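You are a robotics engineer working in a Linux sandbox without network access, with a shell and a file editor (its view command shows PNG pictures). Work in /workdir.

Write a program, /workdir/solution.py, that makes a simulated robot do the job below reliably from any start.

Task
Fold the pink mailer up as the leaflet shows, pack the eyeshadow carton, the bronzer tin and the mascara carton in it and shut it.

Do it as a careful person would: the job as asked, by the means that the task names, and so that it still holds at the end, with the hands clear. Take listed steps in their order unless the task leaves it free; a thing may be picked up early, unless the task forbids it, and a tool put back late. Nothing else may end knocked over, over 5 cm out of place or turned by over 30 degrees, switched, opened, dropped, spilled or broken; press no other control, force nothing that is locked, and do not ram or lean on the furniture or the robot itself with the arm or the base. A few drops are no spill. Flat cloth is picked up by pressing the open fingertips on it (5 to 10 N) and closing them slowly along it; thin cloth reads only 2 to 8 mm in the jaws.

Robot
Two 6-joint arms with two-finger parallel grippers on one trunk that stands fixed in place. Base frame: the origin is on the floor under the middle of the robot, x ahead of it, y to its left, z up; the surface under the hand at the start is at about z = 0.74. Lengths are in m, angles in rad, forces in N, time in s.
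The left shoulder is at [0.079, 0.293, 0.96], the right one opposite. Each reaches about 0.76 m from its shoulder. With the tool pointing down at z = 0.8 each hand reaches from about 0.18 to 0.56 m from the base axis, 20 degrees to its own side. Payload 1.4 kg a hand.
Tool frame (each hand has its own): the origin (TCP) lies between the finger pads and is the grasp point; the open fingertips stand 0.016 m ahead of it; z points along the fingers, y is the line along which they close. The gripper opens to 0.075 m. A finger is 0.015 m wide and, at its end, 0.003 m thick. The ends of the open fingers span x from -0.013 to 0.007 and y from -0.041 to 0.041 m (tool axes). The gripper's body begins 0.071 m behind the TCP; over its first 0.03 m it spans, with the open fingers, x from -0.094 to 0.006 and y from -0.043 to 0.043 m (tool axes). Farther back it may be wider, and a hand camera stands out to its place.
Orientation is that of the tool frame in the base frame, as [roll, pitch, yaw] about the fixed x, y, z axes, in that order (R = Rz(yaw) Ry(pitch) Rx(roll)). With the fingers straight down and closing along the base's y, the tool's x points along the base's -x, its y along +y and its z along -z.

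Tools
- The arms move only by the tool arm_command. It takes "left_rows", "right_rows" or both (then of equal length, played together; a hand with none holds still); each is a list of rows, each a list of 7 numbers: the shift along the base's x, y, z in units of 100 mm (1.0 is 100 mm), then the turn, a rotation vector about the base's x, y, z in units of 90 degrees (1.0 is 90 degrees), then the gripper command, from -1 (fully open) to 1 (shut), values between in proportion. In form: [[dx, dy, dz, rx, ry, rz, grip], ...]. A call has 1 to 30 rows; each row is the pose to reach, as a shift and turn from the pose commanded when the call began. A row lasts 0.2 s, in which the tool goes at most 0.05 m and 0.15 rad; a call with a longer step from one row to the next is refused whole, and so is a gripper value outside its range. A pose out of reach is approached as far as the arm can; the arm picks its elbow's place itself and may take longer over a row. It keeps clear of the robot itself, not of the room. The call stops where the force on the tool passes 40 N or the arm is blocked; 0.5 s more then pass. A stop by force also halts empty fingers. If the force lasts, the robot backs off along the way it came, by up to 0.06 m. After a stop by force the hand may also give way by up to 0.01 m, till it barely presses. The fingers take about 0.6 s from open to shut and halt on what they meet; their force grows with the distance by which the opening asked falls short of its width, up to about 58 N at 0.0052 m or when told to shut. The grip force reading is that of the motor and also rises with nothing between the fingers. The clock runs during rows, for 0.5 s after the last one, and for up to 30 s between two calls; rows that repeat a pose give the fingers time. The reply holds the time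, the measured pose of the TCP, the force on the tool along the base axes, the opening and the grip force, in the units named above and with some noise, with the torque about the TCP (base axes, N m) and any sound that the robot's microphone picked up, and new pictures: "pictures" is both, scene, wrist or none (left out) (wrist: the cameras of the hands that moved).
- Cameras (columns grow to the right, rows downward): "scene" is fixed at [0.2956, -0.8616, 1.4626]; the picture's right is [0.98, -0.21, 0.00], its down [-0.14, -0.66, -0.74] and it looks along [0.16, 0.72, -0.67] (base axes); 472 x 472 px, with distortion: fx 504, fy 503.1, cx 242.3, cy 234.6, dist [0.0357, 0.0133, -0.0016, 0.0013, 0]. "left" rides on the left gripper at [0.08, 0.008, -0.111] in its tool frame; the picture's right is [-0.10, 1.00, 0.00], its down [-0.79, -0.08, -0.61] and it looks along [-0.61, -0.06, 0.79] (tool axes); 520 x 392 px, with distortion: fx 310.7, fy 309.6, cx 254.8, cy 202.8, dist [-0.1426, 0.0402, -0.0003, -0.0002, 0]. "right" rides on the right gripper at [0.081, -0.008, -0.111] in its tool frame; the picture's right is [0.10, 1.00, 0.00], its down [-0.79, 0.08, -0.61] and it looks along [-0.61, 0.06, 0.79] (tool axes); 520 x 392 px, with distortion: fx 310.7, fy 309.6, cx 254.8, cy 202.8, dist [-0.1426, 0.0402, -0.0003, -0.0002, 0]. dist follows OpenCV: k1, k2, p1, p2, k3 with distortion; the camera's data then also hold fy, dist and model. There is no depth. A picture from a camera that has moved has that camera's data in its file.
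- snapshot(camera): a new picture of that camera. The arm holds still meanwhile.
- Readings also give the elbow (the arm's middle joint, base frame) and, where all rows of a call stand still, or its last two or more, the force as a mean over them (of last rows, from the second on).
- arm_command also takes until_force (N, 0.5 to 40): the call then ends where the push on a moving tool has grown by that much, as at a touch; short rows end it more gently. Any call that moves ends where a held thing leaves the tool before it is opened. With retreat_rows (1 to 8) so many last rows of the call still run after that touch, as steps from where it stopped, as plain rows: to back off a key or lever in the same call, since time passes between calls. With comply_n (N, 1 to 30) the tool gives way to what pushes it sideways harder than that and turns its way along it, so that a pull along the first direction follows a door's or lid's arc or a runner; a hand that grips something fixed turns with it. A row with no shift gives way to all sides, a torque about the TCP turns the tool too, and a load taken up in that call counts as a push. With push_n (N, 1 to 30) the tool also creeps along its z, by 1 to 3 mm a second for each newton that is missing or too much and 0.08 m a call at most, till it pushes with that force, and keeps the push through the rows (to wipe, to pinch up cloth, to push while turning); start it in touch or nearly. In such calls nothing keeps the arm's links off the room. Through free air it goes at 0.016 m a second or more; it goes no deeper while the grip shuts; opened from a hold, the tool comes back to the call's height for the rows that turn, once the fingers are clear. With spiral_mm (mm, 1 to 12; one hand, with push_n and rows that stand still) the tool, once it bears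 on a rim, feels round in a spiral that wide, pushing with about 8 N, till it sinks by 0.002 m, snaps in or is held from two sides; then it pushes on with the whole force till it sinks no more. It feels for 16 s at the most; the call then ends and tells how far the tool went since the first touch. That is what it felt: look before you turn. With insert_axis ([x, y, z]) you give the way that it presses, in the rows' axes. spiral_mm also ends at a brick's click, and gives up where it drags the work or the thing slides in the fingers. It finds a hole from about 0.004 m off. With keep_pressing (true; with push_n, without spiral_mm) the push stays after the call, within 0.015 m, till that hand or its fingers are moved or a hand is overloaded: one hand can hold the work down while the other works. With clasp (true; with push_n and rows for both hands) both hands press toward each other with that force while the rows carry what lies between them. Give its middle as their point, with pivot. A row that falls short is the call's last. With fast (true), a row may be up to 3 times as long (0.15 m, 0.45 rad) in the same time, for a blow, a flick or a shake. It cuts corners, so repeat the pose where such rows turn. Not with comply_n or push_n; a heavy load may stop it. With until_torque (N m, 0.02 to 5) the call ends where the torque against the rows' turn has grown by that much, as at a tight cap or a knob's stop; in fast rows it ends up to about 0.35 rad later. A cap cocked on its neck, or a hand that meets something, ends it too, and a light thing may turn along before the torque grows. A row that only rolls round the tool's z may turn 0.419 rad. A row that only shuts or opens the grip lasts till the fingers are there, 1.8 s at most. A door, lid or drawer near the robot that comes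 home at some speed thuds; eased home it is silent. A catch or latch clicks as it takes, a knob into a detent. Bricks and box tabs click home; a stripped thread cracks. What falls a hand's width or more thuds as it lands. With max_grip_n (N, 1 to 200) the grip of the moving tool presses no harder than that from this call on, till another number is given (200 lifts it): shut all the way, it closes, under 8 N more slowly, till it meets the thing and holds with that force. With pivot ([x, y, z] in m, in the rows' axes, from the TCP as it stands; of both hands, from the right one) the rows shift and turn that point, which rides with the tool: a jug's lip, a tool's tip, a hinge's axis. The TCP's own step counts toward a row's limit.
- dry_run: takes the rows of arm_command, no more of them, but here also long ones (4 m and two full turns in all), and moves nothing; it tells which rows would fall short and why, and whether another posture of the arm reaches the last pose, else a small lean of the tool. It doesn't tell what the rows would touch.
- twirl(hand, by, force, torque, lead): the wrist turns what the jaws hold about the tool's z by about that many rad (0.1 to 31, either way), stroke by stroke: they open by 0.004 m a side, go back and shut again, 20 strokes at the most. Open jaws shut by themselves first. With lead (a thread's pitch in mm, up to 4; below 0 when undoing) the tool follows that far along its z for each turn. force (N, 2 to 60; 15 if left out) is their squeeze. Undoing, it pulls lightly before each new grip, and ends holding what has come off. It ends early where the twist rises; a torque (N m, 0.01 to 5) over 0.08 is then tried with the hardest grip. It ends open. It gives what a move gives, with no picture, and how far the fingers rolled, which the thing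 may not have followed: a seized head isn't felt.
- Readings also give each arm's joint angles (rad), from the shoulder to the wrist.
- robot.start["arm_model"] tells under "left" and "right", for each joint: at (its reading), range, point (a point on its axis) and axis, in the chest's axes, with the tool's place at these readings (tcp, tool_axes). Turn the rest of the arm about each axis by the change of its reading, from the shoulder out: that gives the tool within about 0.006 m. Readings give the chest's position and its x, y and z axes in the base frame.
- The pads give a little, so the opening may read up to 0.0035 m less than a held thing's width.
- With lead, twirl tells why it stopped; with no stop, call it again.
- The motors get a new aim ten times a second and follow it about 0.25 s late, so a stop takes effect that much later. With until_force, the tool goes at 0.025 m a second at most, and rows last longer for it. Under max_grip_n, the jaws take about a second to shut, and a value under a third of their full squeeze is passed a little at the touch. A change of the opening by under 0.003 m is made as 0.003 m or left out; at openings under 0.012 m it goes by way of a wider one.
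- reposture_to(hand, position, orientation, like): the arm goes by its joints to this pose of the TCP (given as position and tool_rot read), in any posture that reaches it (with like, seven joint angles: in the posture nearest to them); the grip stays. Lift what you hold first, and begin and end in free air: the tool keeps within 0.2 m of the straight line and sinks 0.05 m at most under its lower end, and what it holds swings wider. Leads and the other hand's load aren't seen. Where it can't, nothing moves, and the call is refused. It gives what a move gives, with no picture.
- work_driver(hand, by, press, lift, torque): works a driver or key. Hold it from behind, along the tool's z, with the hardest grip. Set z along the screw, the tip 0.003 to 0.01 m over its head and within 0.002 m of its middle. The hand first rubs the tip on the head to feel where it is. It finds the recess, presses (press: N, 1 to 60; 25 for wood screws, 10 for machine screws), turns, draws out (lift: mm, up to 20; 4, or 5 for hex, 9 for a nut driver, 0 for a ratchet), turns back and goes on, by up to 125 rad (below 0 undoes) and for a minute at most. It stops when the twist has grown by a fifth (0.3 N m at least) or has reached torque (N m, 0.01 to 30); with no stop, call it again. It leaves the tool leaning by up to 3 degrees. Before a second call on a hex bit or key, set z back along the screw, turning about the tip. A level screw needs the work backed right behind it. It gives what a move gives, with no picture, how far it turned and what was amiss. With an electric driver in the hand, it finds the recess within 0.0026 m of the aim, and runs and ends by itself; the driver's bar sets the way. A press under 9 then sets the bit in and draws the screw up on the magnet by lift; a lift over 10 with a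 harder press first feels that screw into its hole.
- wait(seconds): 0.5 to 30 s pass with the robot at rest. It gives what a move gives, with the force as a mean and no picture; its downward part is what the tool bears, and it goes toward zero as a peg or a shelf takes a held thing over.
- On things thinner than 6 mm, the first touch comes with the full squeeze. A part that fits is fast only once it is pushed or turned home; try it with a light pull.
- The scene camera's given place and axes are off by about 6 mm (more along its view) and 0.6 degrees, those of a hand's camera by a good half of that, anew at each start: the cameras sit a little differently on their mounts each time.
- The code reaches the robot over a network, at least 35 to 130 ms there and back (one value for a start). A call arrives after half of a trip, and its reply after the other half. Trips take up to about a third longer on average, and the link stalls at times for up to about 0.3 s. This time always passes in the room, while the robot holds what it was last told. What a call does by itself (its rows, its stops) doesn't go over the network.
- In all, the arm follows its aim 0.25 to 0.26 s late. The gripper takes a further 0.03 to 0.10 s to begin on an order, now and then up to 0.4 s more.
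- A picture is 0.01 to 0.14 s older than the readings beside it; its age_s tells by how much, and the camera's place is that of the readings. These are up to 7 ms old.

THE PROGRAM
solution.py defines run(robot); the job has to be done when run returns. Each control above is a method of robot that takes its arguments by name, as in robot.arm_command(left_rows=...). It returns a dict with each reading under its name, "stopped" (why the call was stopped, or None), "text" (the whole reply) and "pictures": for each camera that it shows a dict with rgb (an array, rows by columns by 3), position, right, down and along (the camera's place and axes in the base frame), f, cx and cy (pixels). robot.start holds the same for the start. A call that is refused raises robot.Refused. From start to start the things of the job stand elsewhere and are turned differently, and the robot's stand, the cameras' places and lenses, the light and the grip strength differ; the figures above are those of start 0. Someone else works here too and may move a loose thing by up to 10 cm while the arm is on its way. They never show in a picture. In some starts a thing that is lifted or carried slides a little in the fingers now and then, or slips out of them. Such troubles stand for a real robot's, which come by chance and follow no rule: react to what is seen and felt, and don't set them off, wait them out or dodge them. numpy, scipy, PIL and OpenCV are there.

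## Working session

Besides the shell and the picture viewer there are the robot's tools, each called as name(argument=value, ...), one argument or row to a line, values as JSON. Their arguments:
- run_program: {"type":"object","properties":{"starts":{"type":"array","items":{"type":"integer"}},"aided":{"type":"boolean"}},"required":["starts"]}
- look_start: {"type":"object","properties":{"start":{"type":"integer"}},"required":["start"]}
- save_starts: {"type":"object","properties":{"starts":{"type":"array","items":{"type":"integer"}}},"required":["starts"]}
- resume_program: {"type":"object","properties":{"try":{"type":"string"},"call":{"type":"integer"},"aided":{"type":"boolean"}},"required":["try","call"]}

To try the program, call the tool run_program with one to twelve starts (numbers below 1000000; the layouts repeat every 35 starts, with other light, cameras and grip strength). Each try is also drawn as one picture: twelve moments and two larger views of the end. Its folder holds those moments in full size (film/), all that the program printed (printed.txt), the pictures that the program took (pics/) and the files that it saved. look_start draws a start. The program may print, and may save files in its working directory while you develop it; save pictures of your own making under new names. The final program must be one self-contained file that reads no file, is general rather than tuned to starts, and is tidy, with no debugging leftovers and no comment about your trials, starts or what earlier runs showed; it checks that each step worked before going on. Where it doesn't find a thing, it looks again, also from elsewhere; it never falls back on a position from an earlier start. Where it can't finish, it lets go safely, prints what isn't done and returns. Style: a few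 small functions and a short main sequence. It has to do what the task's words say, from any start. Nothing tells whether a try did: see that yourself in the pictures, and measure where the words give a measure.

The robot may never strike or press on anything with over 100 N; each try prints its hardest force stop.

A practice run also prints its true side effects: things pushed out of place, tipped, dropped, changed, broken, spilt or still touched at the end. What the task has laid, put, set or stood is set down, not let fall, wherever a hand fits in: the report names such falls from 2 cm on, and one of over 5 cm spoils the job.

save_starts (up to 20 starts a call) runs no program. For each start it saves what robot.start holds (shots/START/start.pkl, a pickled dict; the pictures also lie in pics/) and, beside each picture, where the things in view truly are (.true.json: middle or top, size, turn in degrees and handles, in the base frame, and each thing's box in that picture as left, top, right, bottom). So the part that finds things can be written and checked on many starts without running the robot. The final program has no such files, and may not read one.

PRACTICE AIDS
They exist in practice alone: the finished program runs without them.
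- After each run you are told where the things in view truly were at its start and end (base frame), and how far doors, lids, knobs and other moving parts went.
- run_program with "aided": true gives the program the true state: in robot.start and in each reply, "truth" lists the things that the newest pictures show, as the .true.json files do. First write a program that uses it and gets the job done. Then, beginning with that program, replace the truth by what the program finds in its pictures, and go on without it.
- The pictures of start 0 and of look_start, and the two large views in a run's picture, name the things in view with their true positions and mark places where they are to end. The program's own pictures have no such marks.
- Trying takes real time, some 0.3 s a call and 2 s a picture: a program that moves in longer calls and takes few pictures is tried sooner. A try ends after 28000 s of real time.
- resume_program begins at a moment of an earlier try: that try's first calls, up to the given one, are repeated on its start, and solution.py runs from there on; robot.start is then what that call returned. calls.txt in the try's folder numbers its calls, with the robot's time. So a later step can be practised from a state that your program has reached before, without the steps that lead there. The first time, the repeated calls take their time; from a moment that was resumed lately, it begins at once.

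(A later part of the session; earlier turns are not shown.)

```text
truly, at the start (base frame, m): pink mailer middle [0.317, -0.014, 0.741], turned -154.0 degrees; eyeshadow carton middle [0.249, 0.218, 0.748], turned -65.0 degrees; pink mailer inside top [0.319, -0.018, 0.743], turned -154.0 degrees; bronzer tin middle [0.459, 0.25, 0.748], turned 127.0 degrees; mascara carton middle [0.346, -0.503, 0.749], turned -103.0 degrees; pink mailer left front ear middle [0.386, 0.119, 0.741], turned to -0.0 degrees (shut 90.0, open 0.0); pink mailer lid middle [0.396, -0.179, 0.741], turned to -0.0 degrees (shut 90.0, open 0.0); pink mailer right lid wing middle [0.294, -0.228, 0.741], turned to 0.0 degrees (shut 90.0, open 0.0); pink mailer back wall middle [0.357, -0.097, 0.741], turned to -0.0 degrees (shut 90.0, open 0.0); pink mailer right back ear middle [0.248, -0.148, 0.741], turned to 0.0 degrees (shut 90.0, open 0.0); pink mailer tuck flap middle [0.434, -0.257, 0.741], turned to -0.0 degrees (shut 90.0, open 0.0); pink mailer front wall middle [0.277, 0.068, 0.741], turned to 0.0 degrees (shut 90.0, open 0.0); pink mailer left outer wall middle [0.438, 0.044, 0.741], turned to -0.0 degrees (shut 90.0, open 0.0); pink mailer left wall top middle [0.473, 0.061, 0.741], turned to 0.0 degrees (shut 90.0, open 0.0); pink mailer left lid wing middle [0.498, -0.129, 0.741], turned to 0.0 degrees (shut 90.0, open 0.0); pink mailer left inner wall middle [0.507, 0.077, 0.741], turned to 0.0 degrees (shut 90.0, open 0.0)
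truly, at the end (base frame, m): pink mailer right wall top middle [0.371, -0.094, 0.813], turned to 90.1 degrees (shut 90.0, open 0.0); pink mailer left wall top middle [0.361, 0.096, 0.813], turned to 89.4 degrees (shut 90.0, open 0.0); pink mailer right outer wall middle [0.371, -0.097, 0.777], turned to 89.6 degrees (shut 90.0, open 0.0); pink mailer left outer wall middle [0.361, 0.1, 0.777], turned to 89.6 degrees (shut 90.0, open 0.0); pink mailer right inner wall middle [0.371, -0.09, 0.778], turned to 89.3 degrees (shut 90.0, open 0.0); pink mailer left inner wall middle [0.362, 0.093, 0.778], turned to 90.1 degrees (shut 90.0, open 0.0); pink mailer left lid wing middle [0.364, 0.087, 0.784], turned to 92.0 degrees (shut 90.0, open 0.0); red t-shirt middle [0.499, 0.463, 0.775], its own corners (two of the hem, then the upper outer ends) [[0.51, 0.365, 0.742], [0.483, 0.475, 0.742], [0.633, 0.384, 0.752], [0.441, 0.395, 0.741]], the middle of its top edge [0.536, 0.575, 0.744], 13% lying open; pink mailer lid middle [0.367, 0.001, 0.81], turned to 91.3 degrees (shut 90.0, open 0.0); pink mailer front wall middle [0.309, -0.002, 0.777], turned to 89.3 degrees (shut 90.0, open 0.0)
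truly, parts that move: pink mailer left front ear turns from 90 (shut) to 0 (open) degrees: -0 at the start, -45.7 to 158.4 on the way, 89.6 at the end; pink mailer lid turns from 90 (shut) to 0 (open) degrees: -0 at the start, -14.4 to 91.4 on the way, 91.3 at the end; pink mailer right lid wing turns from 90 (shut) to 0 (open) degrees: 0 at the start, 0 to 154.3 on the way, 91.4 at the end; pink mailer back wall turns from 90 (shut) to 0 (open) degrees: -0 at the start, -0 to 155.9 on the way, 91.1 at the end; pink mailer right back ear turns from 90 (shut) to 0 (open) degrees: 0 at the start, -57.2 to 156.6 on the way, 89.5 at the end; pink mailer tuck flap turns from 90 (shut) to 0 (open) degrees: -0 at the start, -0.7 to 125.4 on the way, 88.3 at the end; pink mailer front wall turns from 90 (shut) to 0 (open) degrees: 0 at the start, 0 to 151.6 on the way, 89.3 at the end; pink mailer left outer wall turns from 90 (shut) to 0 (open) degrees: -0 at the start, -0.2 to 90.4 on the way, 89.6 at the end
The mailer is folded, packed and shut.

start 121: the program ran to its end; ended at 1390 s after 564 calls; force stops 0; side effects: none; picture: runs/095_start121/film.png
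truly, at the start (base frame, m): pink mailer middle [0.329, -0.028, 0.741], turned -77.0 degrees; eyeshadow carton middle [0.259, 0.306, 0.748], turned 174.0 degrees; pink mailer inside top [0.332, -0.028, 0.743], turned -77.0 degrees; bronzer tin middle [0.431, 0.3, 0.748], turned 150.0 degrees; mascara carton middle [0.296, -0.439, 0.749], turned -146.0 degrees; pink mailer right outer wall middle [0.358, -0.159, 0.741], turned to -0.0 degrees (shut 90.0, open 0.0); pink mailer left wall top middle [0.29, 0.14, 0.741], turned to 0.0 degrees (shut 90.0, open 0.0); pink mailer right wall top middle [0.367, -0.197, 0.741], turned to 0.0 degrees (shut 90.0, open 0.0); pink mailer left outer wall middle [0.299, 0.102, 0.741], turned to -0.0 degrees (shut 90.0, open 0.0); pink mailer left inner wall middle [0.282, 0.177, 0.741], turned to 0.0 degrees (shut 90.0, open 0.0); pink mailer right inner wall middle [0.376, -0.234, 0.741], turned to 0.0 degrees (shut 90.0, open 0.0); pink mailer left back ear middle [0.39, 0.109, 0.741], turned to 0.0 degrees (shut 90.0, open 0.0); pink mailer right front ear middle [0.267, -0.166, 0.741], turned to -0.0 degrees (shut 90.0, open 0.0); pink mailer right back ear middle [0.444, -0.125, 0.741], turned to 0.0 degrees (shut 90.0, open 0.0); pink mailer left front ear middle [0.213, 0.069, 0.741], turned to -0.0 degrees (shut 90.0, open 0.0); pink mailer front wall middle [0.239, -0.049, 0.741], turned to 0.0 degrees (shut 90.0, open 0.0)
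truly, at the end (base frame, m): pink mailer right wall top middle [0.381, -0.101, 0.813], turned to 90.2 degrees (shut 90.0, open 0.0); pink mailer left wall top middle [0.37, 0.089, 0.813], turned to 89.8 degrees (shut 90.0, open 0.0); pink mailer right outer wall middle [0.381, -0.104, 0.777], turned to 89.6 degrees (shut 90.0, open 0.0); pink mailer left outer wall middle [0.37, 0.093, 0.777], turned to 89.6 degrees (shut 90.0, open 0.0); pink mailer right inner wall middle [0.38, -0.097, 0.778], turned to 89.2 degrees (shut 90.0, open 0.0); pink mailer right lid wing middle [0.382, -0.092, 0.784], turned to 91.8 degrees (shut 90.0, open 0.0); pink mailer left inner wall middle [0.37, 0.085, 0.778], turned to 89.6 degrees (shut 90.0, open 0.0); pink mailer left lid wing middle [0.372, 0.081, 0.784], turned to 90.6 degrees (shut 90.0, open 0.0); pink mailer lid middle [0.375, -0.006, 0.81], turned to 91.4 degrees (shut 90.0, open 0.0); pink mailer front wall middle [0.318, -0.009, 0.777], turned to 89.3 degrees (shut 90.0, open 0.0); pink mailer back wall middle [0.431, -0.003, 0.777], turned to 91.0 degrees (shut 90.0, open 0.0); red t-shirt middle [0.503, 0.564, 0.784], its own corners (two of the hem, then the upper outer ends) [[0.51, 0.47, 0.743], [0.484, 0.574, 0.742], [0.631, 0.483, 0.752], [0.443, 0.495, 0.741]], the middle of its top edge [0.534, 0.674, 0.745], 12% lying open
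truly, parts that move: pink mailer right outer wall turns from 90 (shut) to 0 (open) degrees: -0 at the start, -0 to 90.4 on the way, 89.6 at the end; pink mailer left wall top turns from 90 (shut) to 0 (open) degrees: 0 at the start, -0.2 to 97.3 on the way, 89.8 at the end; pink mailer right wall top turns from 90 (shut) to 0 (open) degrees: 0 at the start, -0.1 to 99.3 on the way, 90.2 at the end; pink mailer left outer wall turns from 90 (shut) to 0 (open) degrees: -0 at the start, -0.4 to 90.7 on the way, 89.6 at the end; pink mailer left inner wall turns from 90 (shut) to 0 (open) degrees: 0 at the start, 0 to 109.9 on the way, 89.6 at the end; pink mailer right inner wall turns from 90 (shut) to 0 (open) degrees: 0 at the start, -0.4 to 107.7 on the way, 89.2 at the end; pink mailer left back ear turns from 90 (shut) to 0 (open) degrees: 0 at the start, -61.3 to 162.6 on the way, 89.5 at the end; pink mailer right front ear turns from 90 (shut) to 0 (open) degrees: -0 at the start, -30.1 to 157.1 on the way, 89.5 at the end
The mailer is folded, packed and shut.

start 122: the program ran to its end; ended at 1332 s after 537 calls; force stops 0; side effects: none; picture: runs/095_start122/film.png
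truly, at the start (base frame, m): pink mailer middle [0.4, -0.043, 0.741], turned -40.0 degrees; eyeshadow carton middle [0.323, 0.347, 0.748], turned -128.0 degrees; pink mailer inside top [0.403, -0.04, 0.743], turned -40.0 degrees; bronzer tin middle [0.489, 0.441, 0.748], turned 24.0 degrees; mascara carton middle [0.379, -0.386, 0.749], turned 5.0 degrees; pink mailer left lid wing middle [0.429, 0.169, 0.741], turned to 0.0 degrees (shut 90.0, open 0.0); pink mailer left back ear middle [0.366, 0.103, 0.741], turned to 0.0 degrees (shut 90.0, open 0.0); pink mailer left front ear middle [0.25, -0.036, 0.741], turned to -0.0 degrees (shut 90.0, open 0.0); pink mailer front wall middle [0.342, -0.114, 0.741], turned to 0.0 degrees (shut 90.0, open 0.0); pink mailer left outer wall middle [0.297, 0.042, 0.741], turned to -0.0 degrees (shut 90.0, open 0.0); pink mailer left wall top middle [0.267, 0.067, 0.741], turned to 0.0 degrees (shut 90.0, open 0.0); pink mailer left inner wall middle [0.238, 0.092, 0.741], turned to 0.0 degrees (shut 90.0, open 0.0); pink mailer lid middle [0.517, 0.097, 0.741], turned to -0.0 degrees (shut 90.0, open 0.0); pink mailer tuck flap middle [0.572, 0.164, 0.741], turned to -0.0 degrees (shut 90.0, open 0.0); pink mailer back wall middle [0.459, 0.028, 0.741], turned to -0.0 degrees (shut 90.0, open 0.0); pink mailer right front ear middle [0.435, -0.19, 0.741], turned to -0.0 degrees (shut 90.0, open 0.0)
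truly, at the end (base frame, m): pink mailer left wall top middle [0.372, 0.086, 0.813], turned to 90.3 degrees (shut 90.0, open 0.0); pink mailer right wall top middle [0.382, -0.104, 0.813], turned to 90.3 degrees (shut 90.0, open 0.0); pink mailer left outer wall middle [0.371, 0.09, 0.777], turned to 89.6 degrees (shut 90.0, open 0.0); pink mailer right outer wall middle [0.382, -0.107, 0.777], turned to 89.6 degrees (shut 90.0, open 0.0); pink mailer left lid wing middle [0.374, 0.078, 0.784], turned to 89.8 degrees (shut 90.0, open 0.0); pink mailer left inner wall middle [0.372, 0.082, 0.778], turned to 89.1 degrees (shut 90.0, open 0.0); pink mailer right inner wall middle [0.381, -0.1, 0.778], turned to 89.1 degrees (shut 90.0, open 0.0); pink mailer right lid wing middle [0.383, -0.094, 0.784], turned to 93.7 degrees (shut 90.0, open 0.0); pink mailer lid middle [0.377, -0.009, 0.81], turned to 91.5 degrees (shut 90.0, open 0.0); pink mailer front wall middle [0.32, -0.012, 0.777], turned to 89.4 degrees (shut 90.0, open 0.0)
truly, parts that move: pink mailer left lid wing turns from 90 (shut) to 0 (open) degrees: 0 at the start, 0 to 152 on the way, 89.8 at the end; pink mailer left back ear turns from 90 (shut) to 0 (open) degrees: 0 at the start, -52.2 to 155.1 on the way, 89.5 at the end; pink mailer left front ear turns from 90 (shut) to 0 (open) degrees: -0 at the start, -30.8 to 154.2 on the way, 89.5 at the end; pink mailer front wall turns from 90 (shut) to 0 (open) degrees: 0 at the start, 0 to 147.9 on the way, 89.4 at the end; pink mailer left outer wall turns from 90 (shut) to 0 (open) degrees: -0 at the start, -0.2 to 90.4 on the way, 89.6 at the end; pink mailer left wall top turns from 90 (shut) to 0 (open) degrees: 0 at the start, -0.2 to 90.6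 on the way, 90.3 at the end; pink mailer left inner wall turns from 90 (shut) to 0 (open) degrees: 0 at the start, -0.1 to 109.7 on the way, 89.1 at the end; pink mailer lid turns from 90 (shut) to 0 (open) degrees: -0 at the start, -10 to 91.5 on the way, 91.5 at the end
The mailer is folded, packed and shut.

start 123: the program ran to its end; ended at 1266 s after 523 calls; force stops 0; side effects: none; picture: runs/095_start123/film.png
truly, at the start (base frame, m): pink mailer middle [0.393, -0.015, 0.741], turned -125.0 degrees; eyeshadow carton middle [0.398, 0.263, 0.748], turned -1.0 degrees; pink mailer inside top [0.396, -0.017, 0.743], turned -125.0 degrees; bronzer tin middle [0.447, 0.346, 0.748], turned -174.0 degrees; mascara carton middle [0.446, -0.471, 0.749], turned 149.0 degrees; pink mailer left front ear middle [0.386, 0.135, 0.741], turned to -0.0 degrees (shut 90.0, open 0.0); pink mailer right outer wall middle [0.317, -0.126, 0.741], turned to -0.0 degrees (shut 90.0, open 0.0); pink mailer right wall top middle [0.295, -0.158, 0.741], turned to 0.0 degrees (shut 90.0, open 0.0); pink mailer right front ear middle [0.25, -0.063, 0.741], turned to -0.0 degrees (shut 90.0, open 0.0); pink mailer left outer wall middle [0.469, 0.095, 0.741], turned to -0.0 degrees (shut 90.0, open 0.0); pink mailer right inner wall middle [0.273, -0.189, 0.741], turned to 0.0 degrees (shut 90.0, open 0.0); pink mailer front wall middle [0.317, 0.037, 0.741], turned to 0.0 degrees (shut 90.0, open 0.0); pink mailer left wall top middle [0.491, 0.127, 0.741], turned to 0.0 degrees (shut 90.0, open 0.0); pink mailer right back ear middle [0.399, -0.166, 0.741], turned to 0.0 degrees (shut 90.0, open 0.0); pink mailer left inner wall middle [0.512,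 0.159, 0.741], turned to 0.0 degrees (shut 90.0, open 0.0); pink mailer back wall middle [0.469, -0.067, 0.741], turned to -0.0 degrees (shut 90.0, open 0.0)
truly, at the end (base frame, m): pink mailer right wall top middle [0.376, -0.096, 0.812], turned to 90.5 degrees (shut 90.0, open 0.0); pink mailer left wall top middle [0.362, 0.094, 0.813], turned to 89.5 degrees (shut 90.0, open 0.0); pink mailer left outer wall middle [0.362, 0.097, 0.777], turned to 89.6 degrees (shut 90.0, open 0.0); pink mailer right outer wall middle [0.377, -0.099, 0.777], turned to 89.6 degrees (shut 90.0, open 0.0); pink mailer right inner wall middle [0.376, -0.092, 0.778], turned to 89.0 degrees (shut 90.0, open 0.0); pink mailer left inner wall middle [0.363, 0.09, 0.778], turned to 89.9 degrees (shut 90.0, open 0.0); pink mailer left lid wing middle [0.365, 0.086, 0.784], turned to 91.0 degrees (shut 90.0, open 0.0); pink mailer lid middle [0.37, -0.001, 0.81], turned to 91.5 degrees (shut 90.0, open 0.0); pink mailer front wall middle [0.313, -0.005, 0.777], turned to 89.4 degrees (shut 90.0, open 0.0); pink mailer back wall middle [0.425, 0.003, 0.777], turned to 91.0 degrees (shut 90.0, open 0.0); red t-shirt middle [0.603, 0.513, 0.782], its own corners (two of the hem, then the upper outer ends) [[0.611, 0.42, 0.743], [0.584, 0.524, 0.742], [0.733, 0.435, 0.752], [0.544, 0.444, 0.741]], the middle of its top edge [0.634, 0.624, 0.744], 12% lying open
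truly, parts that move: pink mailer left front ear turns from 90 (shut) to 0 (open) degrees: -0 at the start, -54.6 to 154.4 on the way, 89.5 at the end; pink mailer right outer wall turns from 90 (shut) to 0 (open) degrees: -0 at the start, -0.1 to 90.4 on the way, 89.6 at the end; pink mailer right wall top turns from 90 (shut) to 0 (open) degrees: 0 at the start, -0.1 to 99.5 on the way, 90.5 at the end; pink mailer right front ear turns from 90 (shut) to 0 (open) degrees: -0 at the start, -54.6 to 155.4 on the way, 89.5 at the end; pink mailer left outer wall turns from 90 (shut) to 0 (open) degrees: -0 at the start, -0.1 to 91 on the way, 89.6 at the end; pink mailer right inner wall turns from 90 (shut) to 0 (open) degrees: 0 at the start, 0 to 109.7 on the way, 89 at the end; pink mailer front wall turns from 90 (shut) to 0 (open) degrees: 0 at the start, 0 to 154.1 on the way, 89.4 at the end; pink mailer left wall top turns from 90 (shut) to 0 (open) degrees: 0 at the start, -0.3 to 90.1 on the way, 89.5 at the end
The mailer is folded, packed and shut.

start 124: the program ran to its end; ended at 1478 s after 604 calls; force stops 1, the hardest at 40 N; side effects: none; picture: runs/095_start124/film.png
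truly, at the start (base frame, m): pink mailer middle [0.379, -0.035, 0.741], turned -87.0 degrees; eyeshadow carton middle [0.289, 0.272, 0.748], turned 73.0 degrees; pink mailer inside top [0.383, -0.035, 0.743], turned -87.0 degrees; bronzer tin middle [0.4, 0.297, 0.748], turned -75.0 degrees; mascara carton middle [0.331, -0.357, 0.749], turned -54.0 degrees; pink mailer left inner wall middle [0.368, 0.176, 0.741], turned to 0.0 degrees (shut 90.0, open 0.0); pink mailer left wall top middle [0.37, 0.137, 0.741], turned to 0.0 degrees (shut 90.0, open 0.0); pink mailer left outer wall middle [0.372, 0.099, 0.741], turned to -0.0 degrees (shut 90.0, open 0.0); pink mailer left front ear middle [0.283, 0.08, 0.741], turned to -0.0 degrees (shut 90.0, open 0.0); pink mailer left back ear middle [0.464, 0.089, 0.741], turned to 0.0 degrees (shut 90.0, open 0.0); pink mailer right front ear middle [0.295, -0.16, 0.741], turned to -0.0 degrees (shut 90.0, open 0.0); pink mailer front wall middle [0.288, -0.04, 0.741], turned to 0.0 degrees (shut 90.0, open 0.0); pink mailer right outer wall middle [0.386, -0.169, 0.741], turned to -0.0 degrees (shut 90.0, open 0.0); pink mailer left lid wing middle [0.555, 0.088, 0.741], turned to 0.0 degrees (shut 90.0, open 0.0); pink mailer right wall top middle [0.388, -0.208, 0.741], turned to 0.0 degrees (shut 90.0, open 0.0); pink mailer back wall middle [0.471, -0.03, 0.741], turned to -0.0 degrees (shut 90.0, open 0.0)
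truly, at the end (base frame, m): pink mailer left wall top middle [0.384, 0.093, 0.813], turned to 89.5 degrees (shut 90.0, open 0.0); pink mailer right wall top middle [0.393, -0.097, 0.813], turned to 90.3 degrees (shut 90.0, open 0.0); pink mailer left outer wall middle [0.383, 0.097, 0.777], turned to 89.6 degrees (shut 90.0, open 0.0); pink mailer right outer wall middle [0.393, -0.1, 0.777], turned to 89.6 degrees (shut 90.0, open 0.0); pink mailer left lid wing middle [0.386, 0.085, 0.784], turned to 89.6 degrees (shut 90.0, open 0.0); pink mailer left inner wall middle [0.384, 0.089, 0.778], turned to 89.9 degrees (shut 90.0, open 0.0); pink mailer right inner wall middle [0.392, -0.093, 0.778], turned to 89.1 degrees (shut 90.0, open 0.0); pink mailer lid middle [0.388, -0.002, 0.81], turned to 91.3 degrees (shut 90.0, open 0.0); pink mailer front wall middle [0.331, -0.005, 0.777], turned to 89.3 degrees (shut 90.0, open 0.0); red t-shirt middle [0.554, 0.51, 0.779], its own corners (two of the hem, then the upper outer ends) [[0.563, 0.418, 0.743], [0.534, 0.524, 0.742], [0.682, 0.435, 0.752], [0.493, 0.445, 0.741]], the middle of its top edge [0.585, 0.624, 0.744], 12% lying open
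truly, parts that move: pink mailer left inner wall turns from 90 (shut) to 0 (open) degrees: 0 at the start, 0 to 112.3 on the way, 89.9 at the end; pink mailer left wall top turns from 90 (shut) to 0 (open) degrees: 0 at the start, -0.2 to 90.7 on the way, 89.5 at the end; pink mailer left outer wall turns from 90 (shut) to 0 (open) degrees: -0 at the start, -0.1 to 90.9 on the way, 89.6 at the end; pink mailer left front ear turns from 90 (shut) to 0 (open) degrees: -0 at the start, -28 to 156.5 on the way, 89.5 at the end; pink mailer left back ear turns from 90 (shut) to 0 (open) degrees: 0 at the start, -35.6 to 155.7 on the way, 89.5 at the end; pink mailer right front ear turns from 90 (shut) to 0 (open) degrees: -0 at the start, -28 to 155.3 on the way, 89.5 at the end; pink mailer front wall turns from 90 (shut) to 0 (open) degrees: 0 at the start, 0 to 147.3 on the way, 89.3 at the end; pink mailer right outer wall turns from 90 (shut) to 0 (open) degrees: -0 at the start, -0 to 90.4 on the way, 89.6 at the end
The mailer is folded, packed and shut.

start 125: the program ran to its end; ended at 1414 s after 565 calls; force stops 0; side effects: none; picture: runs/095_start125/film.png
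truly, at the start (base frame, m): pink mailer middle [0.342, 0.08, 0.741], turned -115.0 degrees; eyeshadow carton middle [0.313, 0.439, 0.748], turned -1.0 degrees; pink mailer inside top [0.345, 0.078, 0.743], turned -115.0 degrees; bronzer tin middle [0.427, 0.421, 0.748], turned -91.0 degrees; mascara carton middle [0.341, -0.335, 0.749], turned -85.0 degrees; pink mailer right outer wall middle [0.286, -0.042, 0.741], turned to -0.0 degrees (shut 90.0, open 0.0); pink mailer right wall top middle [0.27, -0.077, 0.741], turned to 0.0 degrees (shut 90.0, open 0.0); pink mailer left front ear middle [0.309, 0.227, 0.741], turned to -0.0 degrees (shut 90.0, open 0.0); pink mailer right front ear middle [0.209, 0.008, 0.741], turned to -0.0 degrees (shut 90.0, open 0.0); pink mailer right inner wall middle [0.254, -0.112, 0.741], turned to 0.0 degrees (shut 90.0, open 0.0); pink mailer right back ear middle [0.374, -0.067, 0.741], turned to 0.0 degrees (shut 90.0, open 0.0); pink mailer left wall top middle [0.414, 0.237, 0.741], turned to 0.0 degrees (shut 90.0, open 0.0); pink mailer left inner wall middle [0.43, 0.272, 0.741], turned to 0.0 degrees (shut 90.0, open 0.0); pink mailer left outer wall middle [0.398, 0.202, 0.741], turned to -0.0 degrees (shut 90.0, open 0.0); pink mailer front wall middle [0.258, 0.118, 0.741], turned to 0.0 degrees (shut 90.0, open 0.0); pink mailer back wall middle [0.426, 0.041, 0.741], turned to -0.0 degrees (shut 90.0, open 0.0)
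truly, at the end (base frame, m): pink mailer left wall top middle [0.379, 0.095, 0.812], turned to 90.7 degrees (shut 90.0, open 0.0); pink mailer right wall top middle [0.386, -0.096, 0.813], turned to 89.7 degrees (shut 90.0, open 0.0); pink mailer left outer wall middle [0.379, 0.098, 0.777], turned to 89.6 degrees (shut 90.0, open 0.0); pink mailer right outer wall middle [0.387, -0.099, 0.777], turned to 89.6 degrees (shut 90.0, open 0.0); pink mailer left lid wing middle [0.381, 0.087, 0.784], turned to 89.2 degrees (shut 90.0, open 0.0); pink mailer left inner wall middle [0.379, 0.091, 0.777], turned to 88.8 degrees (shut 90.0, open 0.0); pink mailer right inner wall middle [0.386, -0.092, 0.778], turned to 89.8 degrees (shut 90.0, open 0.0); pink mailer lid middle [0.383, 0.0, 0.81], turned to 91.4 degrees (shut 90.0, open 0.0); pink mailer front wall middle [0.326, -0.003, 0.777], turned to 89.3 degrees (shut 90.0, open 0.0); pink mailer back wall middle [0.439, 0.002, 0.777], turned to 91.0 degrees (shut 90.0, open 0.0); red t-shirt middle [0.503, 0.614, 0.784], its own corners (two of the hem, then the upper outer ends) [[0.51, 0.52, 0.743], [0.484, 0.624, 0.742], [0.631, 0.533, 0.752], [0.443, 0.545, 0.741]], the middle of its top edge [0.534, 0.724, 0.745], 12% lying open
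truly, parts that move: pink mailer right outer wall turns from 90 (shut) to 0 (open) degrees: -0 at the start, -0 to 90.4 on the way, 89.6 at the end; pink mailer right wall top turns from 90 (shut) to 0 (open) degrees: 0 at the start, -0.1 to 99.2 on the way, 89.7 at the end; pink mailer left front ear turns from 90 (shut) to 0 (open) degrees: -0 at the start, -28.5 to 155.9 on the way, 89.6 at the end; pink mailer right front ear turns from 90 (shut) to 0 (open) degrees: -0 at the start, -28.5 to 156.7 on the way, 89.6 at the end; pink mailer right inner wall turns from 90 (shut) to 0 (open) degrees: 0 at the start, 0 to 110.2 on the way, 89.8 at the end; pink mailer right back ear turns from 90 (shut) to 0 (open) degrees: 0 at the start, -62.2 to 156.6 on the way, 89.5 at the end; pink mailer left wall top turns from 90 (shut) to 0 (open) degrees: 0 at the start, -0.2 to 94.2 on the way, 90.7 at the end; pink mailer left inner wall turns from 90 (shut) to 0 (open) degrees: 0 at the start, 0 to 109.6 on the way, 88.8 at the end
The mailer is folded, packed and shut.

start 126: the program ran to its end; ended at 1298 s after 519 calls; force stops 0; side effects: none; picture: runs/095_start126/film.png
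truly, at the start (base frame, m): pink mailer middle [0.437, -0.051, 0.741], turned -79.0 degrees; eyeshadow carton middle [0.389, 0.293, 0.748], turned 50.0 degrees; pink mailer inside top [0.44, -0.05, 0.743], turned -79.0 degrees; bronzer tin middle [0.595, 0.341, 0.748], turned 114.0 degrees; mascara carton middle [0.472, -0.388, 0.749], turned 128.0 degrees; pink mailer right front ear middle [0.371, -0.186, 0.741], turned to -0.0 degrees (shut 90.0, open 0.0); pink mailer front wall middle [0.347, -0.069, 0.741], turned to 0.0 degrees (shut 90.0, open 0.0); pink mailer right outer wall middle [0.463, -0.182, 0.741], turned to -0.0 degrees (shut 90.0, open 0.0); pink mailer right wall top middle [0.47, -0.22, 0.741], turned to 0.0 degrees (shut 90.0, open 0.0); pink mailer left front ear middle [0.324, 0.049, 0.741], turned to -0.0 degrees (shut 90.0, open 0.0); pink mailer right inner wall middle [0.478, -0.258, 0.741], turned to 0.0 degrees (shut 90.0, open 0.0); pink mailer left wall top middle [0.403, 0.119, 0.741], turned to 0.0 degrees (shut 90.0, open 0.0); pink mailer left inner wall middle [0.395, 0.156, 0.741], turned to 0.0 degrees (shut 90.0, open 0.0); pink mailer left outer wall middle [0.41, 0.081, 0.741], turned to -0.0 degrees (shut 90.0, open 0.0); pink mailer right back ear middle [0.549, -0.151, 0.741], turned to 0.0 degrees (shut 90.0, open 0.0); pink mailer back wall middle [0.527, -0.033, 0.741], turned to -0.0 degrees (shut 90.0, open 0.0)
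truly, at the end (base frame, m): pink mailer right wall top middle [0.387, -0.096, 0.813], turned to 90.4 degrees (shut 90.0, open 0.0); pink mailer left wall top middle [0.368, 0.094, 0.813], turned to 88.6 degrees (shut 90.0, open 0.0); pink mailer right outer wall middle [0.388, -0.099, 0.777], turned to 89.6 degrees (shut 90.0, open 0.0); pink mailer left outer wall middle [0.368, 0.097, 0.777], turned to 89.6 degrees (shut 90.0, open 0.0); pink mailer right inner wall middle [0.387, -0.092, 0.778], turned to 89.1 degrees (shut 90.0, open 0.0); pink mailer left inner wall middle [0.368, 0.09, 0.778], turned to 90.8 degrees (shut 90.0, open 0.0); pink mailer right lid wing middle [0.388, -0.086, 0.784], turned to 93.1 degrees (shut 90.0, open 0.0); pink mailer lid middle [0.378, -0.001, 0.81], turned to 91.4 degrees (shut 90.0, open 0.0); pink mailer front wall middle [0.321, -0.007, 0.777], turned to 89.4 degrees (shut 90.0, open 0.0); pink mailer back wall middle [0.433, 0.005, 0.777], turned to 91.0 degrees (shut 90.0, open 0.0)
truly, parts that move: pink mailer right front ear turns from 90 (shut) to 0 (open) degrees: -0 at the start, -44.7 to 162.3 on the way, 89.5 at the end; pink mailer front wall turns from 90 (shut) to 0 (open) degrees: 0 at the start, 0 to 151.3 on the way, 89.4 at the end; pink mailer right outer wall turns from 90 (shut) to 0 (open) degrees: -0 at the start, -0.1 to 90.4 on the way, 89.6 at the end; pink mailer right wall top turns from 90 (shut) to 0 (open) degrees: 0 at the start, -0.1 to 99.1 on the way, 90.4 at the end; pink mailer left front ear turns from 90 (shut) to 0 (open) degrees: -0 at the start, -44.7 to 156.3 on the way, 89.5 at the end; pink mailer right inner wall turns from 90 (shut) to 0 (open) degrees: 0 at the start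, 0 to 107.2 on the way, 89.1 at the end; pink mailer left wall top turns from 90 (shut) to 0 (open) degrees: 0 at the start, -0.2 to 89.7 on the way, 88.6 at the end; pink mailer left inner wall turns from 90 (shut) to 0 (open) degrees: 0 at the start, 0 to 110.7 on the way, 90.8 at the end
The mailer is folded, packed and shut.

start 127: the program ran to its end; ended at 1232 s after 504 calls; force stops 0; side effects: none; picture: runs/095_start127/film.png
truly, at the start (base frame, m): pink mailer middle [0.444, 0.065, 0.741], turned -110.0 degrees; eyeshadow carton middle [0.322, 0.368, 0.748], turned -49.0 degrees; pink mailer inside top [0.447, 0.064, 0.743], turned -110.0 degrees; bronzer tin middle [0.455, 0.416, 0.748], turned -105.0 degrees; mascara carton middle [0.483, -0.387, 0.749], turned 154.0 degrees; pink mailer right wall top middle [0.384, -0.097, 0.741], turned to 0.0 degrees (shut 90.0, open 0.0); pink mailer right inner wall middle [0.371, -0.133, 0.741], turned to 0.0 degrees (shut 90.0, open 0.0); pink mailer left front ear middle [0.4, 0.209, 0.741], turned to -0.0 degrees (shut 90.0, open 0.0); pink mailer right front ear middle [0.317, -0.016, 0.741], turned to -0.0 degrees (shut 90.0, open 0.0); pink mailer right outer wall middle [0.398, -0.061, 0.741], turned to -0.0 degrees (shut 90.0, open 0.0); pink mailer left wall top middle [0.503, 0.228, 0.741], turned to 0.0 degrees (shut 90.0, open 0.0); pink mailer left inner wall middle [0.517, 0.263, 0.741], turned to 0.0 degrees (shut 90.0, open 0.0); pink mailer left outer wall middle [0.49, 0.191, 0.741], turned to -0.0 degrees (shut 90.0, open 0.0); pink mailer right back ear middle [0.487, -0.079, 0.741], turned to 0.0 degrees (shut 90.0, open 0.0); pink mailer front wall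 middle [0.358, 0.097, 0.741], turned to 0.0 degrees (shut 90.0, open 0.0); pink mailer left back ear middle [0.57, 0.147, 0.741], turned to 0.0 degrees (shut 90.0, open 0.0)
truly, at the end (base frame, m): pink mailer right wall top middle [0.384, -0.094, 0.813], turned to 90.0 degrees (shut 90.0, open 0.0); pink mailer left wall top middle [0.367, 0.096, 0.813], turned to 88.7 degrees (shut 90.0, open 0.0); pink mailer right outer wall middle [0.385, -0.097, 0.777], turned to 89.6 degrees (shut 90.0, open 0.0); pink mailer left outer wall middle [0.367, 0.099, 0.777], turned to 89.6 degrees (shut 90.0, open 0.0); pink mailer right inner wall middle [0.384, -0.09, 0.778], turned to 89.4 degrees (shut 90.0, open 0.0); pink mailer right lid wing middle [0.385, -0.085, 0.784], turned to 91.7 degrees (shut 90.0, open 0.0); pink mailer left inner wall middle [0.368, 0.092, 0.778], turned to 90.7 degrees (shut 90.0, open 0.0); pink mailer left lid wing middle [0.37, 0.086, 0.784], turned to 92.6 degrees (shut 90.0, open 0.0); pink mailer lid middle [0.376, 0.001, 0.81], turned to 91.4 degrees (shut 90.0, open 0.0); pink mailer front wall middle [0.319, -0.004, 0.777], turned to 89.3 degrees (shut 90.0, open 0.0); pink mailer back wall middle [0.431, 0.006, 0.777], turned to 91.1 degrees (shut 90.0, open 0.0)
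truly, parts that move: pink mailer right wall top turns from 90 (shut) to 0 (open) degrees: 0 at the start, -0.1 to 99.5 on the way, 90 at the end; pink mailer right inner wall turns from 90 (shut) to 0 (open) degrees: 0 at the start, 0 to 107.2 on the way, 89.4 at the end; pink mailer left front ear turns from 90 (shut) to 0 (open) degrees: -0 at the start, -51.7 to 155.6 on the way, 89.5 at the end; pink mailer right front ear turns from 90 (shut) to 0 (open) degrees: -0 at the start, -51.7 to 151 on the way, 89.5 at the end; pink mailer right outer wall turns from 90 (shut) to 0 (open) degrees: -0 at the start, -0.1 to 90.4 on the way, 89.6 at the end; pink mailer left wall top turns from 90 (shut) to 0 (open) degrees: 0 at the start, -0.3 to 89.8 on the way, 88.7 at the end; pink mailer left inner wall turns from 90 (shut) to 0 (open) degrees: 0 at the start, 0 to 112.1 on the way, 90.7 at the end; pink mailer left outer wall turns from 90 (shut) to 0 (open) degrees: -0 at the start, -0.1 to 91.1 on the way, 89.6 at the end
The mailer is folded, packed and shut.

start 128: the program ran to its end; ended at 1361 s after 552 calls; force stops 0; side effects: none; picture: runs/095_start128/film.png
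truly, at the start (base frame, m): pink mailer middle [0.367, -0.064, 0.741], turned -76.0 degrees; eyeshadow carton middle [0.366, 0.249, 0.748], turned 85.0 degrees; pink mailer inside top [0.371, -0.063, 0.743], turned -76.0 degrees; bronzer tin middle [0.454, 0.273, 0.748], turned -16.0 degrees; mascara carton middle [0.457, -0.407, 0.749], turned -5.0 degrees; pink mailer front wall middle [0.278, -0.086, 0.741], turned to 0.0 degrees (shut 90.0, open 0.0); pink mailer right front ear middle [0.308, -0.202, 0.741], turned to -0.0 degrees (shut 90.0, open 0.0); pink mailer right outer wall middle [0.399, -0.194, 0.741], turned to -0.0 degrees (shut 90.0, open 0.0); pink mailer right wall top middle [0.409, -0.231, 0.741], turned to 0.0 degrees (shut 90.0, open 0.0); pink mailer back wall middle [0.457, -0.042, 0.741], turned to -0.0 degrees (shut 90.0, open 0.0); pink mailer left front ear middle [0.25, 0.031, 0.741], turned to -0.0 degrees (shut 90.0, open 0.0); pink mailer right back ear middle [0.484, -0.159, 0.741], turned to 0.0 degrees (shut 90.0, open 0.0); pink mailer right inner wall middle [0.418, -0.269, 0.741], turned to 0.0 degrees (shut 90.0, open 0.0); pink mailer left wall top middle [0.326, 0.104, 0.741], turned to 0.0 degrees (shut 90.0, open 0.0); pink mailer left outer wall middle [0.335, 0.066, 0.741], turned to -0.0 degrees (shut 90.0, open 0.0); pink mailer left inner wall middle [0.317, 0.141, 0.741], turned to 0.0 degrees (shut 90.0, open 0.0)
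truly, at the end (base frame, m): pink mailer right wall top middle [0.39, -0.096, 0.812], turned to 90.4 degrees (shut 90.0, open 0.0); pink mailer left wall top middle [0.372, 0.093, 0.813], turned to 89.9 degrees (shut 90.0, open 0.0); pink mailer right outer wall middle [0.39, -0.1, 0.777], turned to 89.6 degrees (shut 90.0, open 0.0); pink mailer left outer wall middle [0.372, 0.097, 0.777], turned to 89.6 degrees (shut 90.0, open 0.0); pink mailer right inner wall middle [0.39, -0.092, 0.778], turned to 89.0 degrees (shut 90.0, open 0.0); pink mailer right lid wing middle [0.391, -0.087, 0.784], turned to 92.0 degrees (shut 90.0, open 0.0); pink mailer left lid wing middle [0.374, 0.085, 0.784], turned to 89.9 degrees (shut 90.0, open 0.0); pink mailer left inner wall middle [0.372, 0.089, 0.778], turned to 89.5 degrees (shut 90.0, open 0.0); pink mailer lid middle [0.381, -0.001, 0.81], turned to 91.3 degrees (shut 90.0, open 0.0); pink mailer front wall middle [0.324, -0.007, 0.777], turned to 89.3 degrees (shut 90.0, open 0.0); red t-shirt middle [0.603, 0.51, 0.78], its own corners (two of the hem, then the upper outer ends) [[0.613, 0.419, 0.743], [0.584, 0.524, 0.741], [0.733, 0.435, 0.752], [0.545, 0.443, 0.741]], the middle of its top edge [0.634, 0.624, 0.744], 12% lying open
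truly, parts that move: pink mailer front wall turns from 90 (shut) to 0 (open) degrees: 0 at the start, 0 to 148.4 on the way, 89.3 at the end; pink mailer right front ear turns from 90 (shut) to 0 (open) degrees: -0 at the start, -33.1 to 155.8 on the way, 89.5 at the end; pink mailer right outer wall turns from 90 (shut) to 0 (open) degrees: -0 at the start, -0 to 90.4 on the way, 89.6 at the end; pink mailer right wall top turns from 90 (shut) to 0 (open) degrees: 0 at the start, -0.1 to 99.4 on the way, 90.4 at the end; pink mailer back wall turns from 90 (shut) to 0 (open) degrees: -0 at the start, -0.3 to 151.6 on the way, 91.1 at the end; pink mailer left front ear turns from 90 (shut) to 0 (open) degrees: -0 at the start, -33.1 to 153.9 on the way, 89.5 at the end; pink mailer right back ear turns from 90 (shut) to 0 (open) degrees: 0 at the start, -41.2 to 153.2 on the way, 89.5 at the end; pink mailer right inner wall turns from 90 (shut) to 0 (open) degrees: 0 at the start, -0.1 to 107.4 on the way, 89 at the end
The mailer is folded, packed and shut.
```

```bash
cd /workdir; cat inside.py; cmp solution.py tmp/final_v4.py && echo same; for s in $(seq 117 128); do echo "== $s"; cat runs/095_start$s/printed.txt | tail -n 8; done; timeout 200 python3 inside.py 095; ls -la tmp/inside.png tmp/ends.png
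```

```text
"montage of the last look into the open box, and of the end, for the starts of a run"
import sys, glob, cv2, numpy as np
from PIL import Image, ImageDraw
run=sys.argv[1]; dirs=sorted(glob.glob(f'runs/{run}_start*'))
if len(sys.argv)>2: dirs=[f'runs/{run}_start{s}' for s in sys.argv[2:]]
m=Image.new('RGB',(4*400,((len(dirs)+3)//4)*302)); e=m.copy()
for i,d in enumerate(dirs):
    fs=sorted(glob.glob(d+'/pics/*_left.png')+glob.glob(d+'/pics/*_right.png'),key=lambda p:int(p.split('/')[-1].split('_')[0]))
    def put(M,f):
        im=Image.open(f).convert('RGB').rotate(180).resize((400,302)); ImageDraw.Draw(im).text((4,4),f'{d[-8:]} {f.split("/")[-1]}',fill=(255,255,0)); M.paste(im,((i%4)*400,(i//4)*302))
    put(e,fs[-1])
    for f in fs[::-1]:
        h=cv2.cvtColor(cv2.imread(f),cv2.COLOR_BGR2HSV).astype(int)
        if ((abs(h[...,0]-88)<14)&(h[...,1]>70)).sum()>900 and ((abs(h[...,0]-10)<6)&(h[...,1]>160)).sum()>600: put(m,f); break
m.save('tmp/inside.png'); e.save('tmp/ends.png')
same
== 117
The mailer is folded, packed and shut.
== 118
The mailer is folded, packed and shut.
== 119
The mailer is folded, packed and shut.
== 120
The mailer is folded, packed and shut.
== 121
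The mailer is folded, packed and shut.
== 122
The mailer is folded, packed and shut.
== 123
The mailer is folded, packed and shut.
== 124
The mailer is folded, packed and shut.
== 125
The mailer is folded, packed and shut.
== 126
The mailer is folded, packed and shut.
== 127
The mailer is folded, packed and shut.
== 128
The mailer is folded, packed and shut.
-rw-r--r-- 1 agent agent 1959589 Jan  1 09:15 tmp/ends.png
-rw-r--r-- 1 agent agent 1870315 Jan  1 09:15 tmp/inside.png
```

View /workdir/tmp/inside.png

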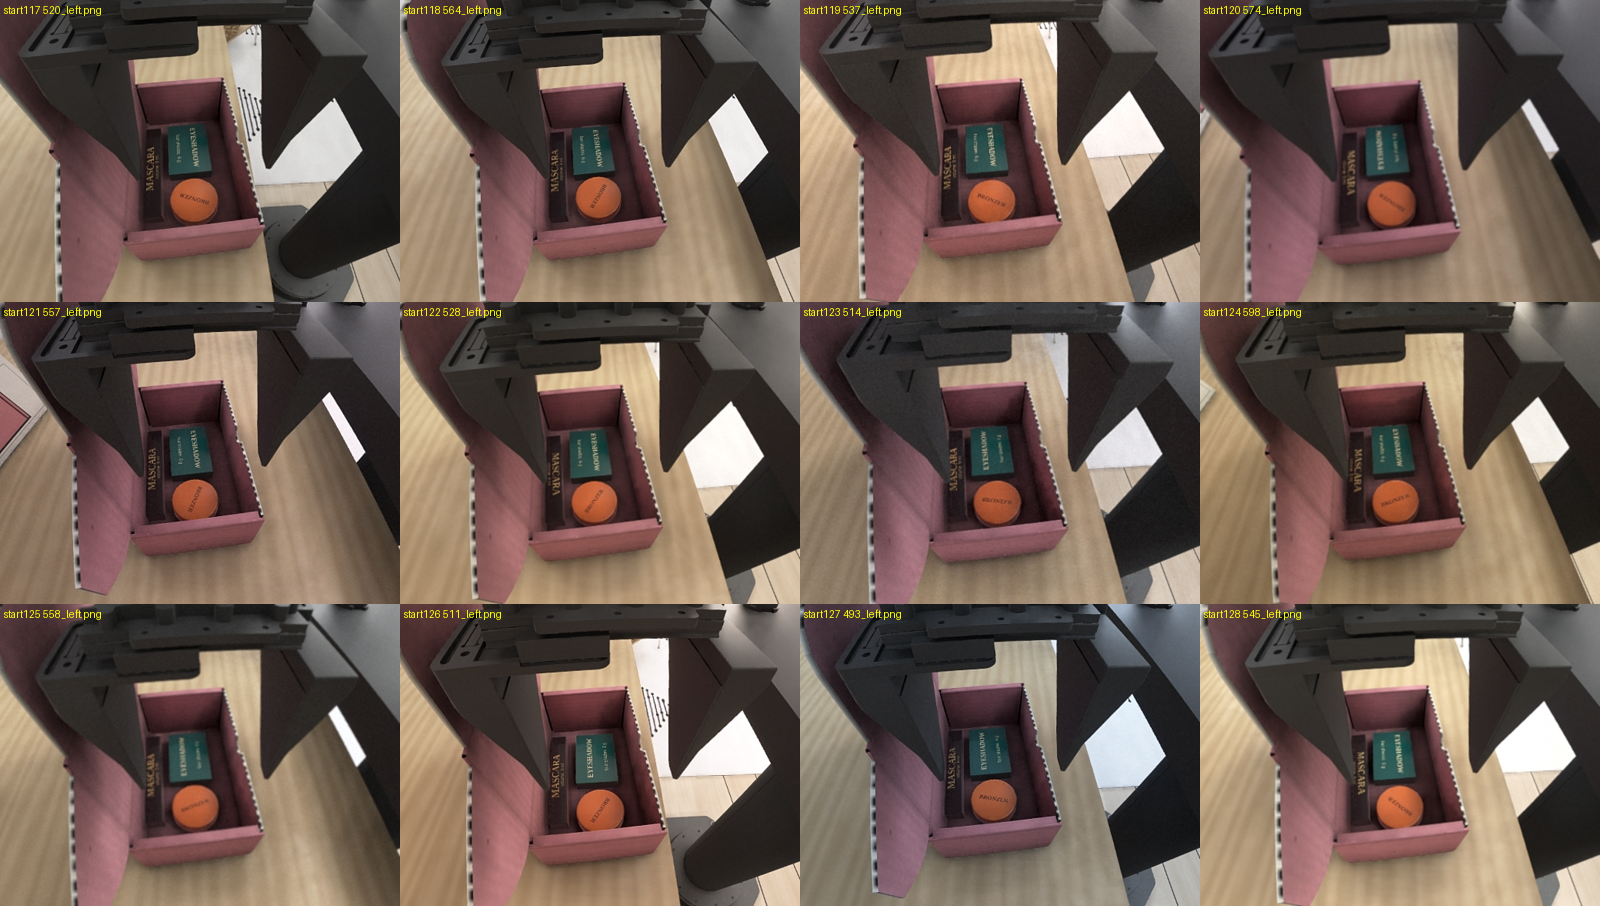

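View /workdir/tmp/ends.png

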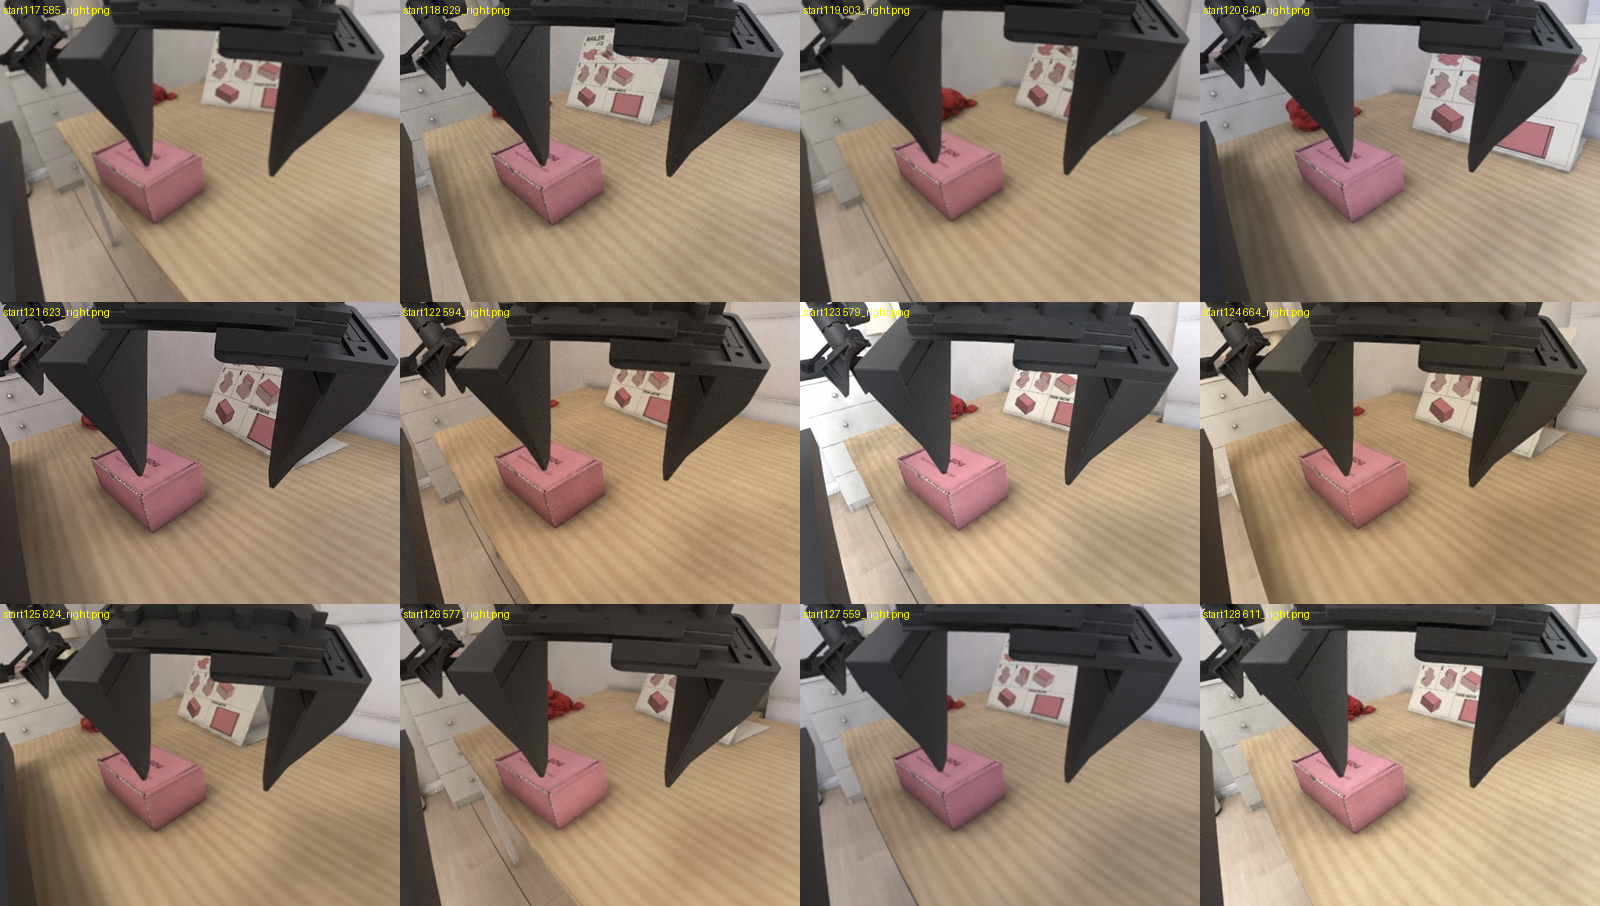

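```bash
cd /workdir; ls runs/095_start118; head -c 900 runs/095_start118/calls.txt; echo; for s in $(seq 117 128); do echo "== $s"; grep -n -i -E "stop|slip|left the|thud|refus|block" runs/095_start$s/calls.txt | cut -c1-260 | head -8; done; sed -n '/^def run(/,$p' solution.py; grep -n "^def \(pack\|carry\|fetch\|pick\|clear\)[a-z_]*" solution.py
```

```text
calls.txt
film
film.png
pics
printed.txt
solution.py
1 2.6 s arm_command
2 5.2 s arm_command
3 5.3 s snapshot
4 5.4 s snapshot
5 5.5 s snapshot
6 7.4 s arm_command
7 7.4 s snapshot
8 11.2 s arm_command
9 11.2 s snapshot
10 14.0 s arm_command
11 14.1 s snapshot
12 16.4 s arm_command
13 16.4 s snapshot
14 20.5 s arm_command
15 20.5 s snapshot
16 23.4 s arm_command
17 23.4 s snapshot
18 25.8 s arm_command
19 25.8 s snapshot
20 30.3 s arm_command
21 30.3 s snapshot
22 32.4 s arm_command
23 32.5 s snapshot
24 34.5 s arm_command
25 34.6 s snapshot
26 37.7 s arm_command
27 37.7 s snapshot
28 39.8 s arm_command
29 39.9 s snapshot
30 41.4 s arm_command
31 41.4 s snapshot
32 46.0 s arm_command
33 46.1 s snapshot
34 49.8 s arm_command
35 49.8 s snapshot
36 52.5 s arm_command
37 52.6 s snapshot
38 57.2 s arm_command
39 57.2 s snapshot
40 60.1 s arm_command
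41 60.2 s snapshot
42 62.5 s arm_command
43 62.5 s snapshot
44 67.0 s arm_command
45 67.0 s snap
== 117
== 118
== 119
== 120
== 121
== 122
== 123
== 124
== 125
== 126
== 127
== 128
def run(robot):
    rig, todo = Rig(robot), [('the whole job', None)]
    try:
        mailer, foot = calibrate(rig)
        todo = steps(rig, mailer, cosmetics(), foot)
        while todo:
            todo[0][1]()
            todo.pop(0)
        print('The mailer is folded, packed and shut.')
    except Trouble as trouble:
        withdraw(rig)
        print(f'Stopped, as {trouble}. Not done: ' + ', '.join(name for name, _ in todo) + '.')
1084:def carry(rig, arm, mailer, spot, lift=(0, 0, 6), u=0, lean=0, meanwhile=None):
1575:def pick(rig, mailer, item, lean, others):
1665:def clear_table(rig, mailer, items, foot):
1716:def pack(rig, mailer, item, items):
```

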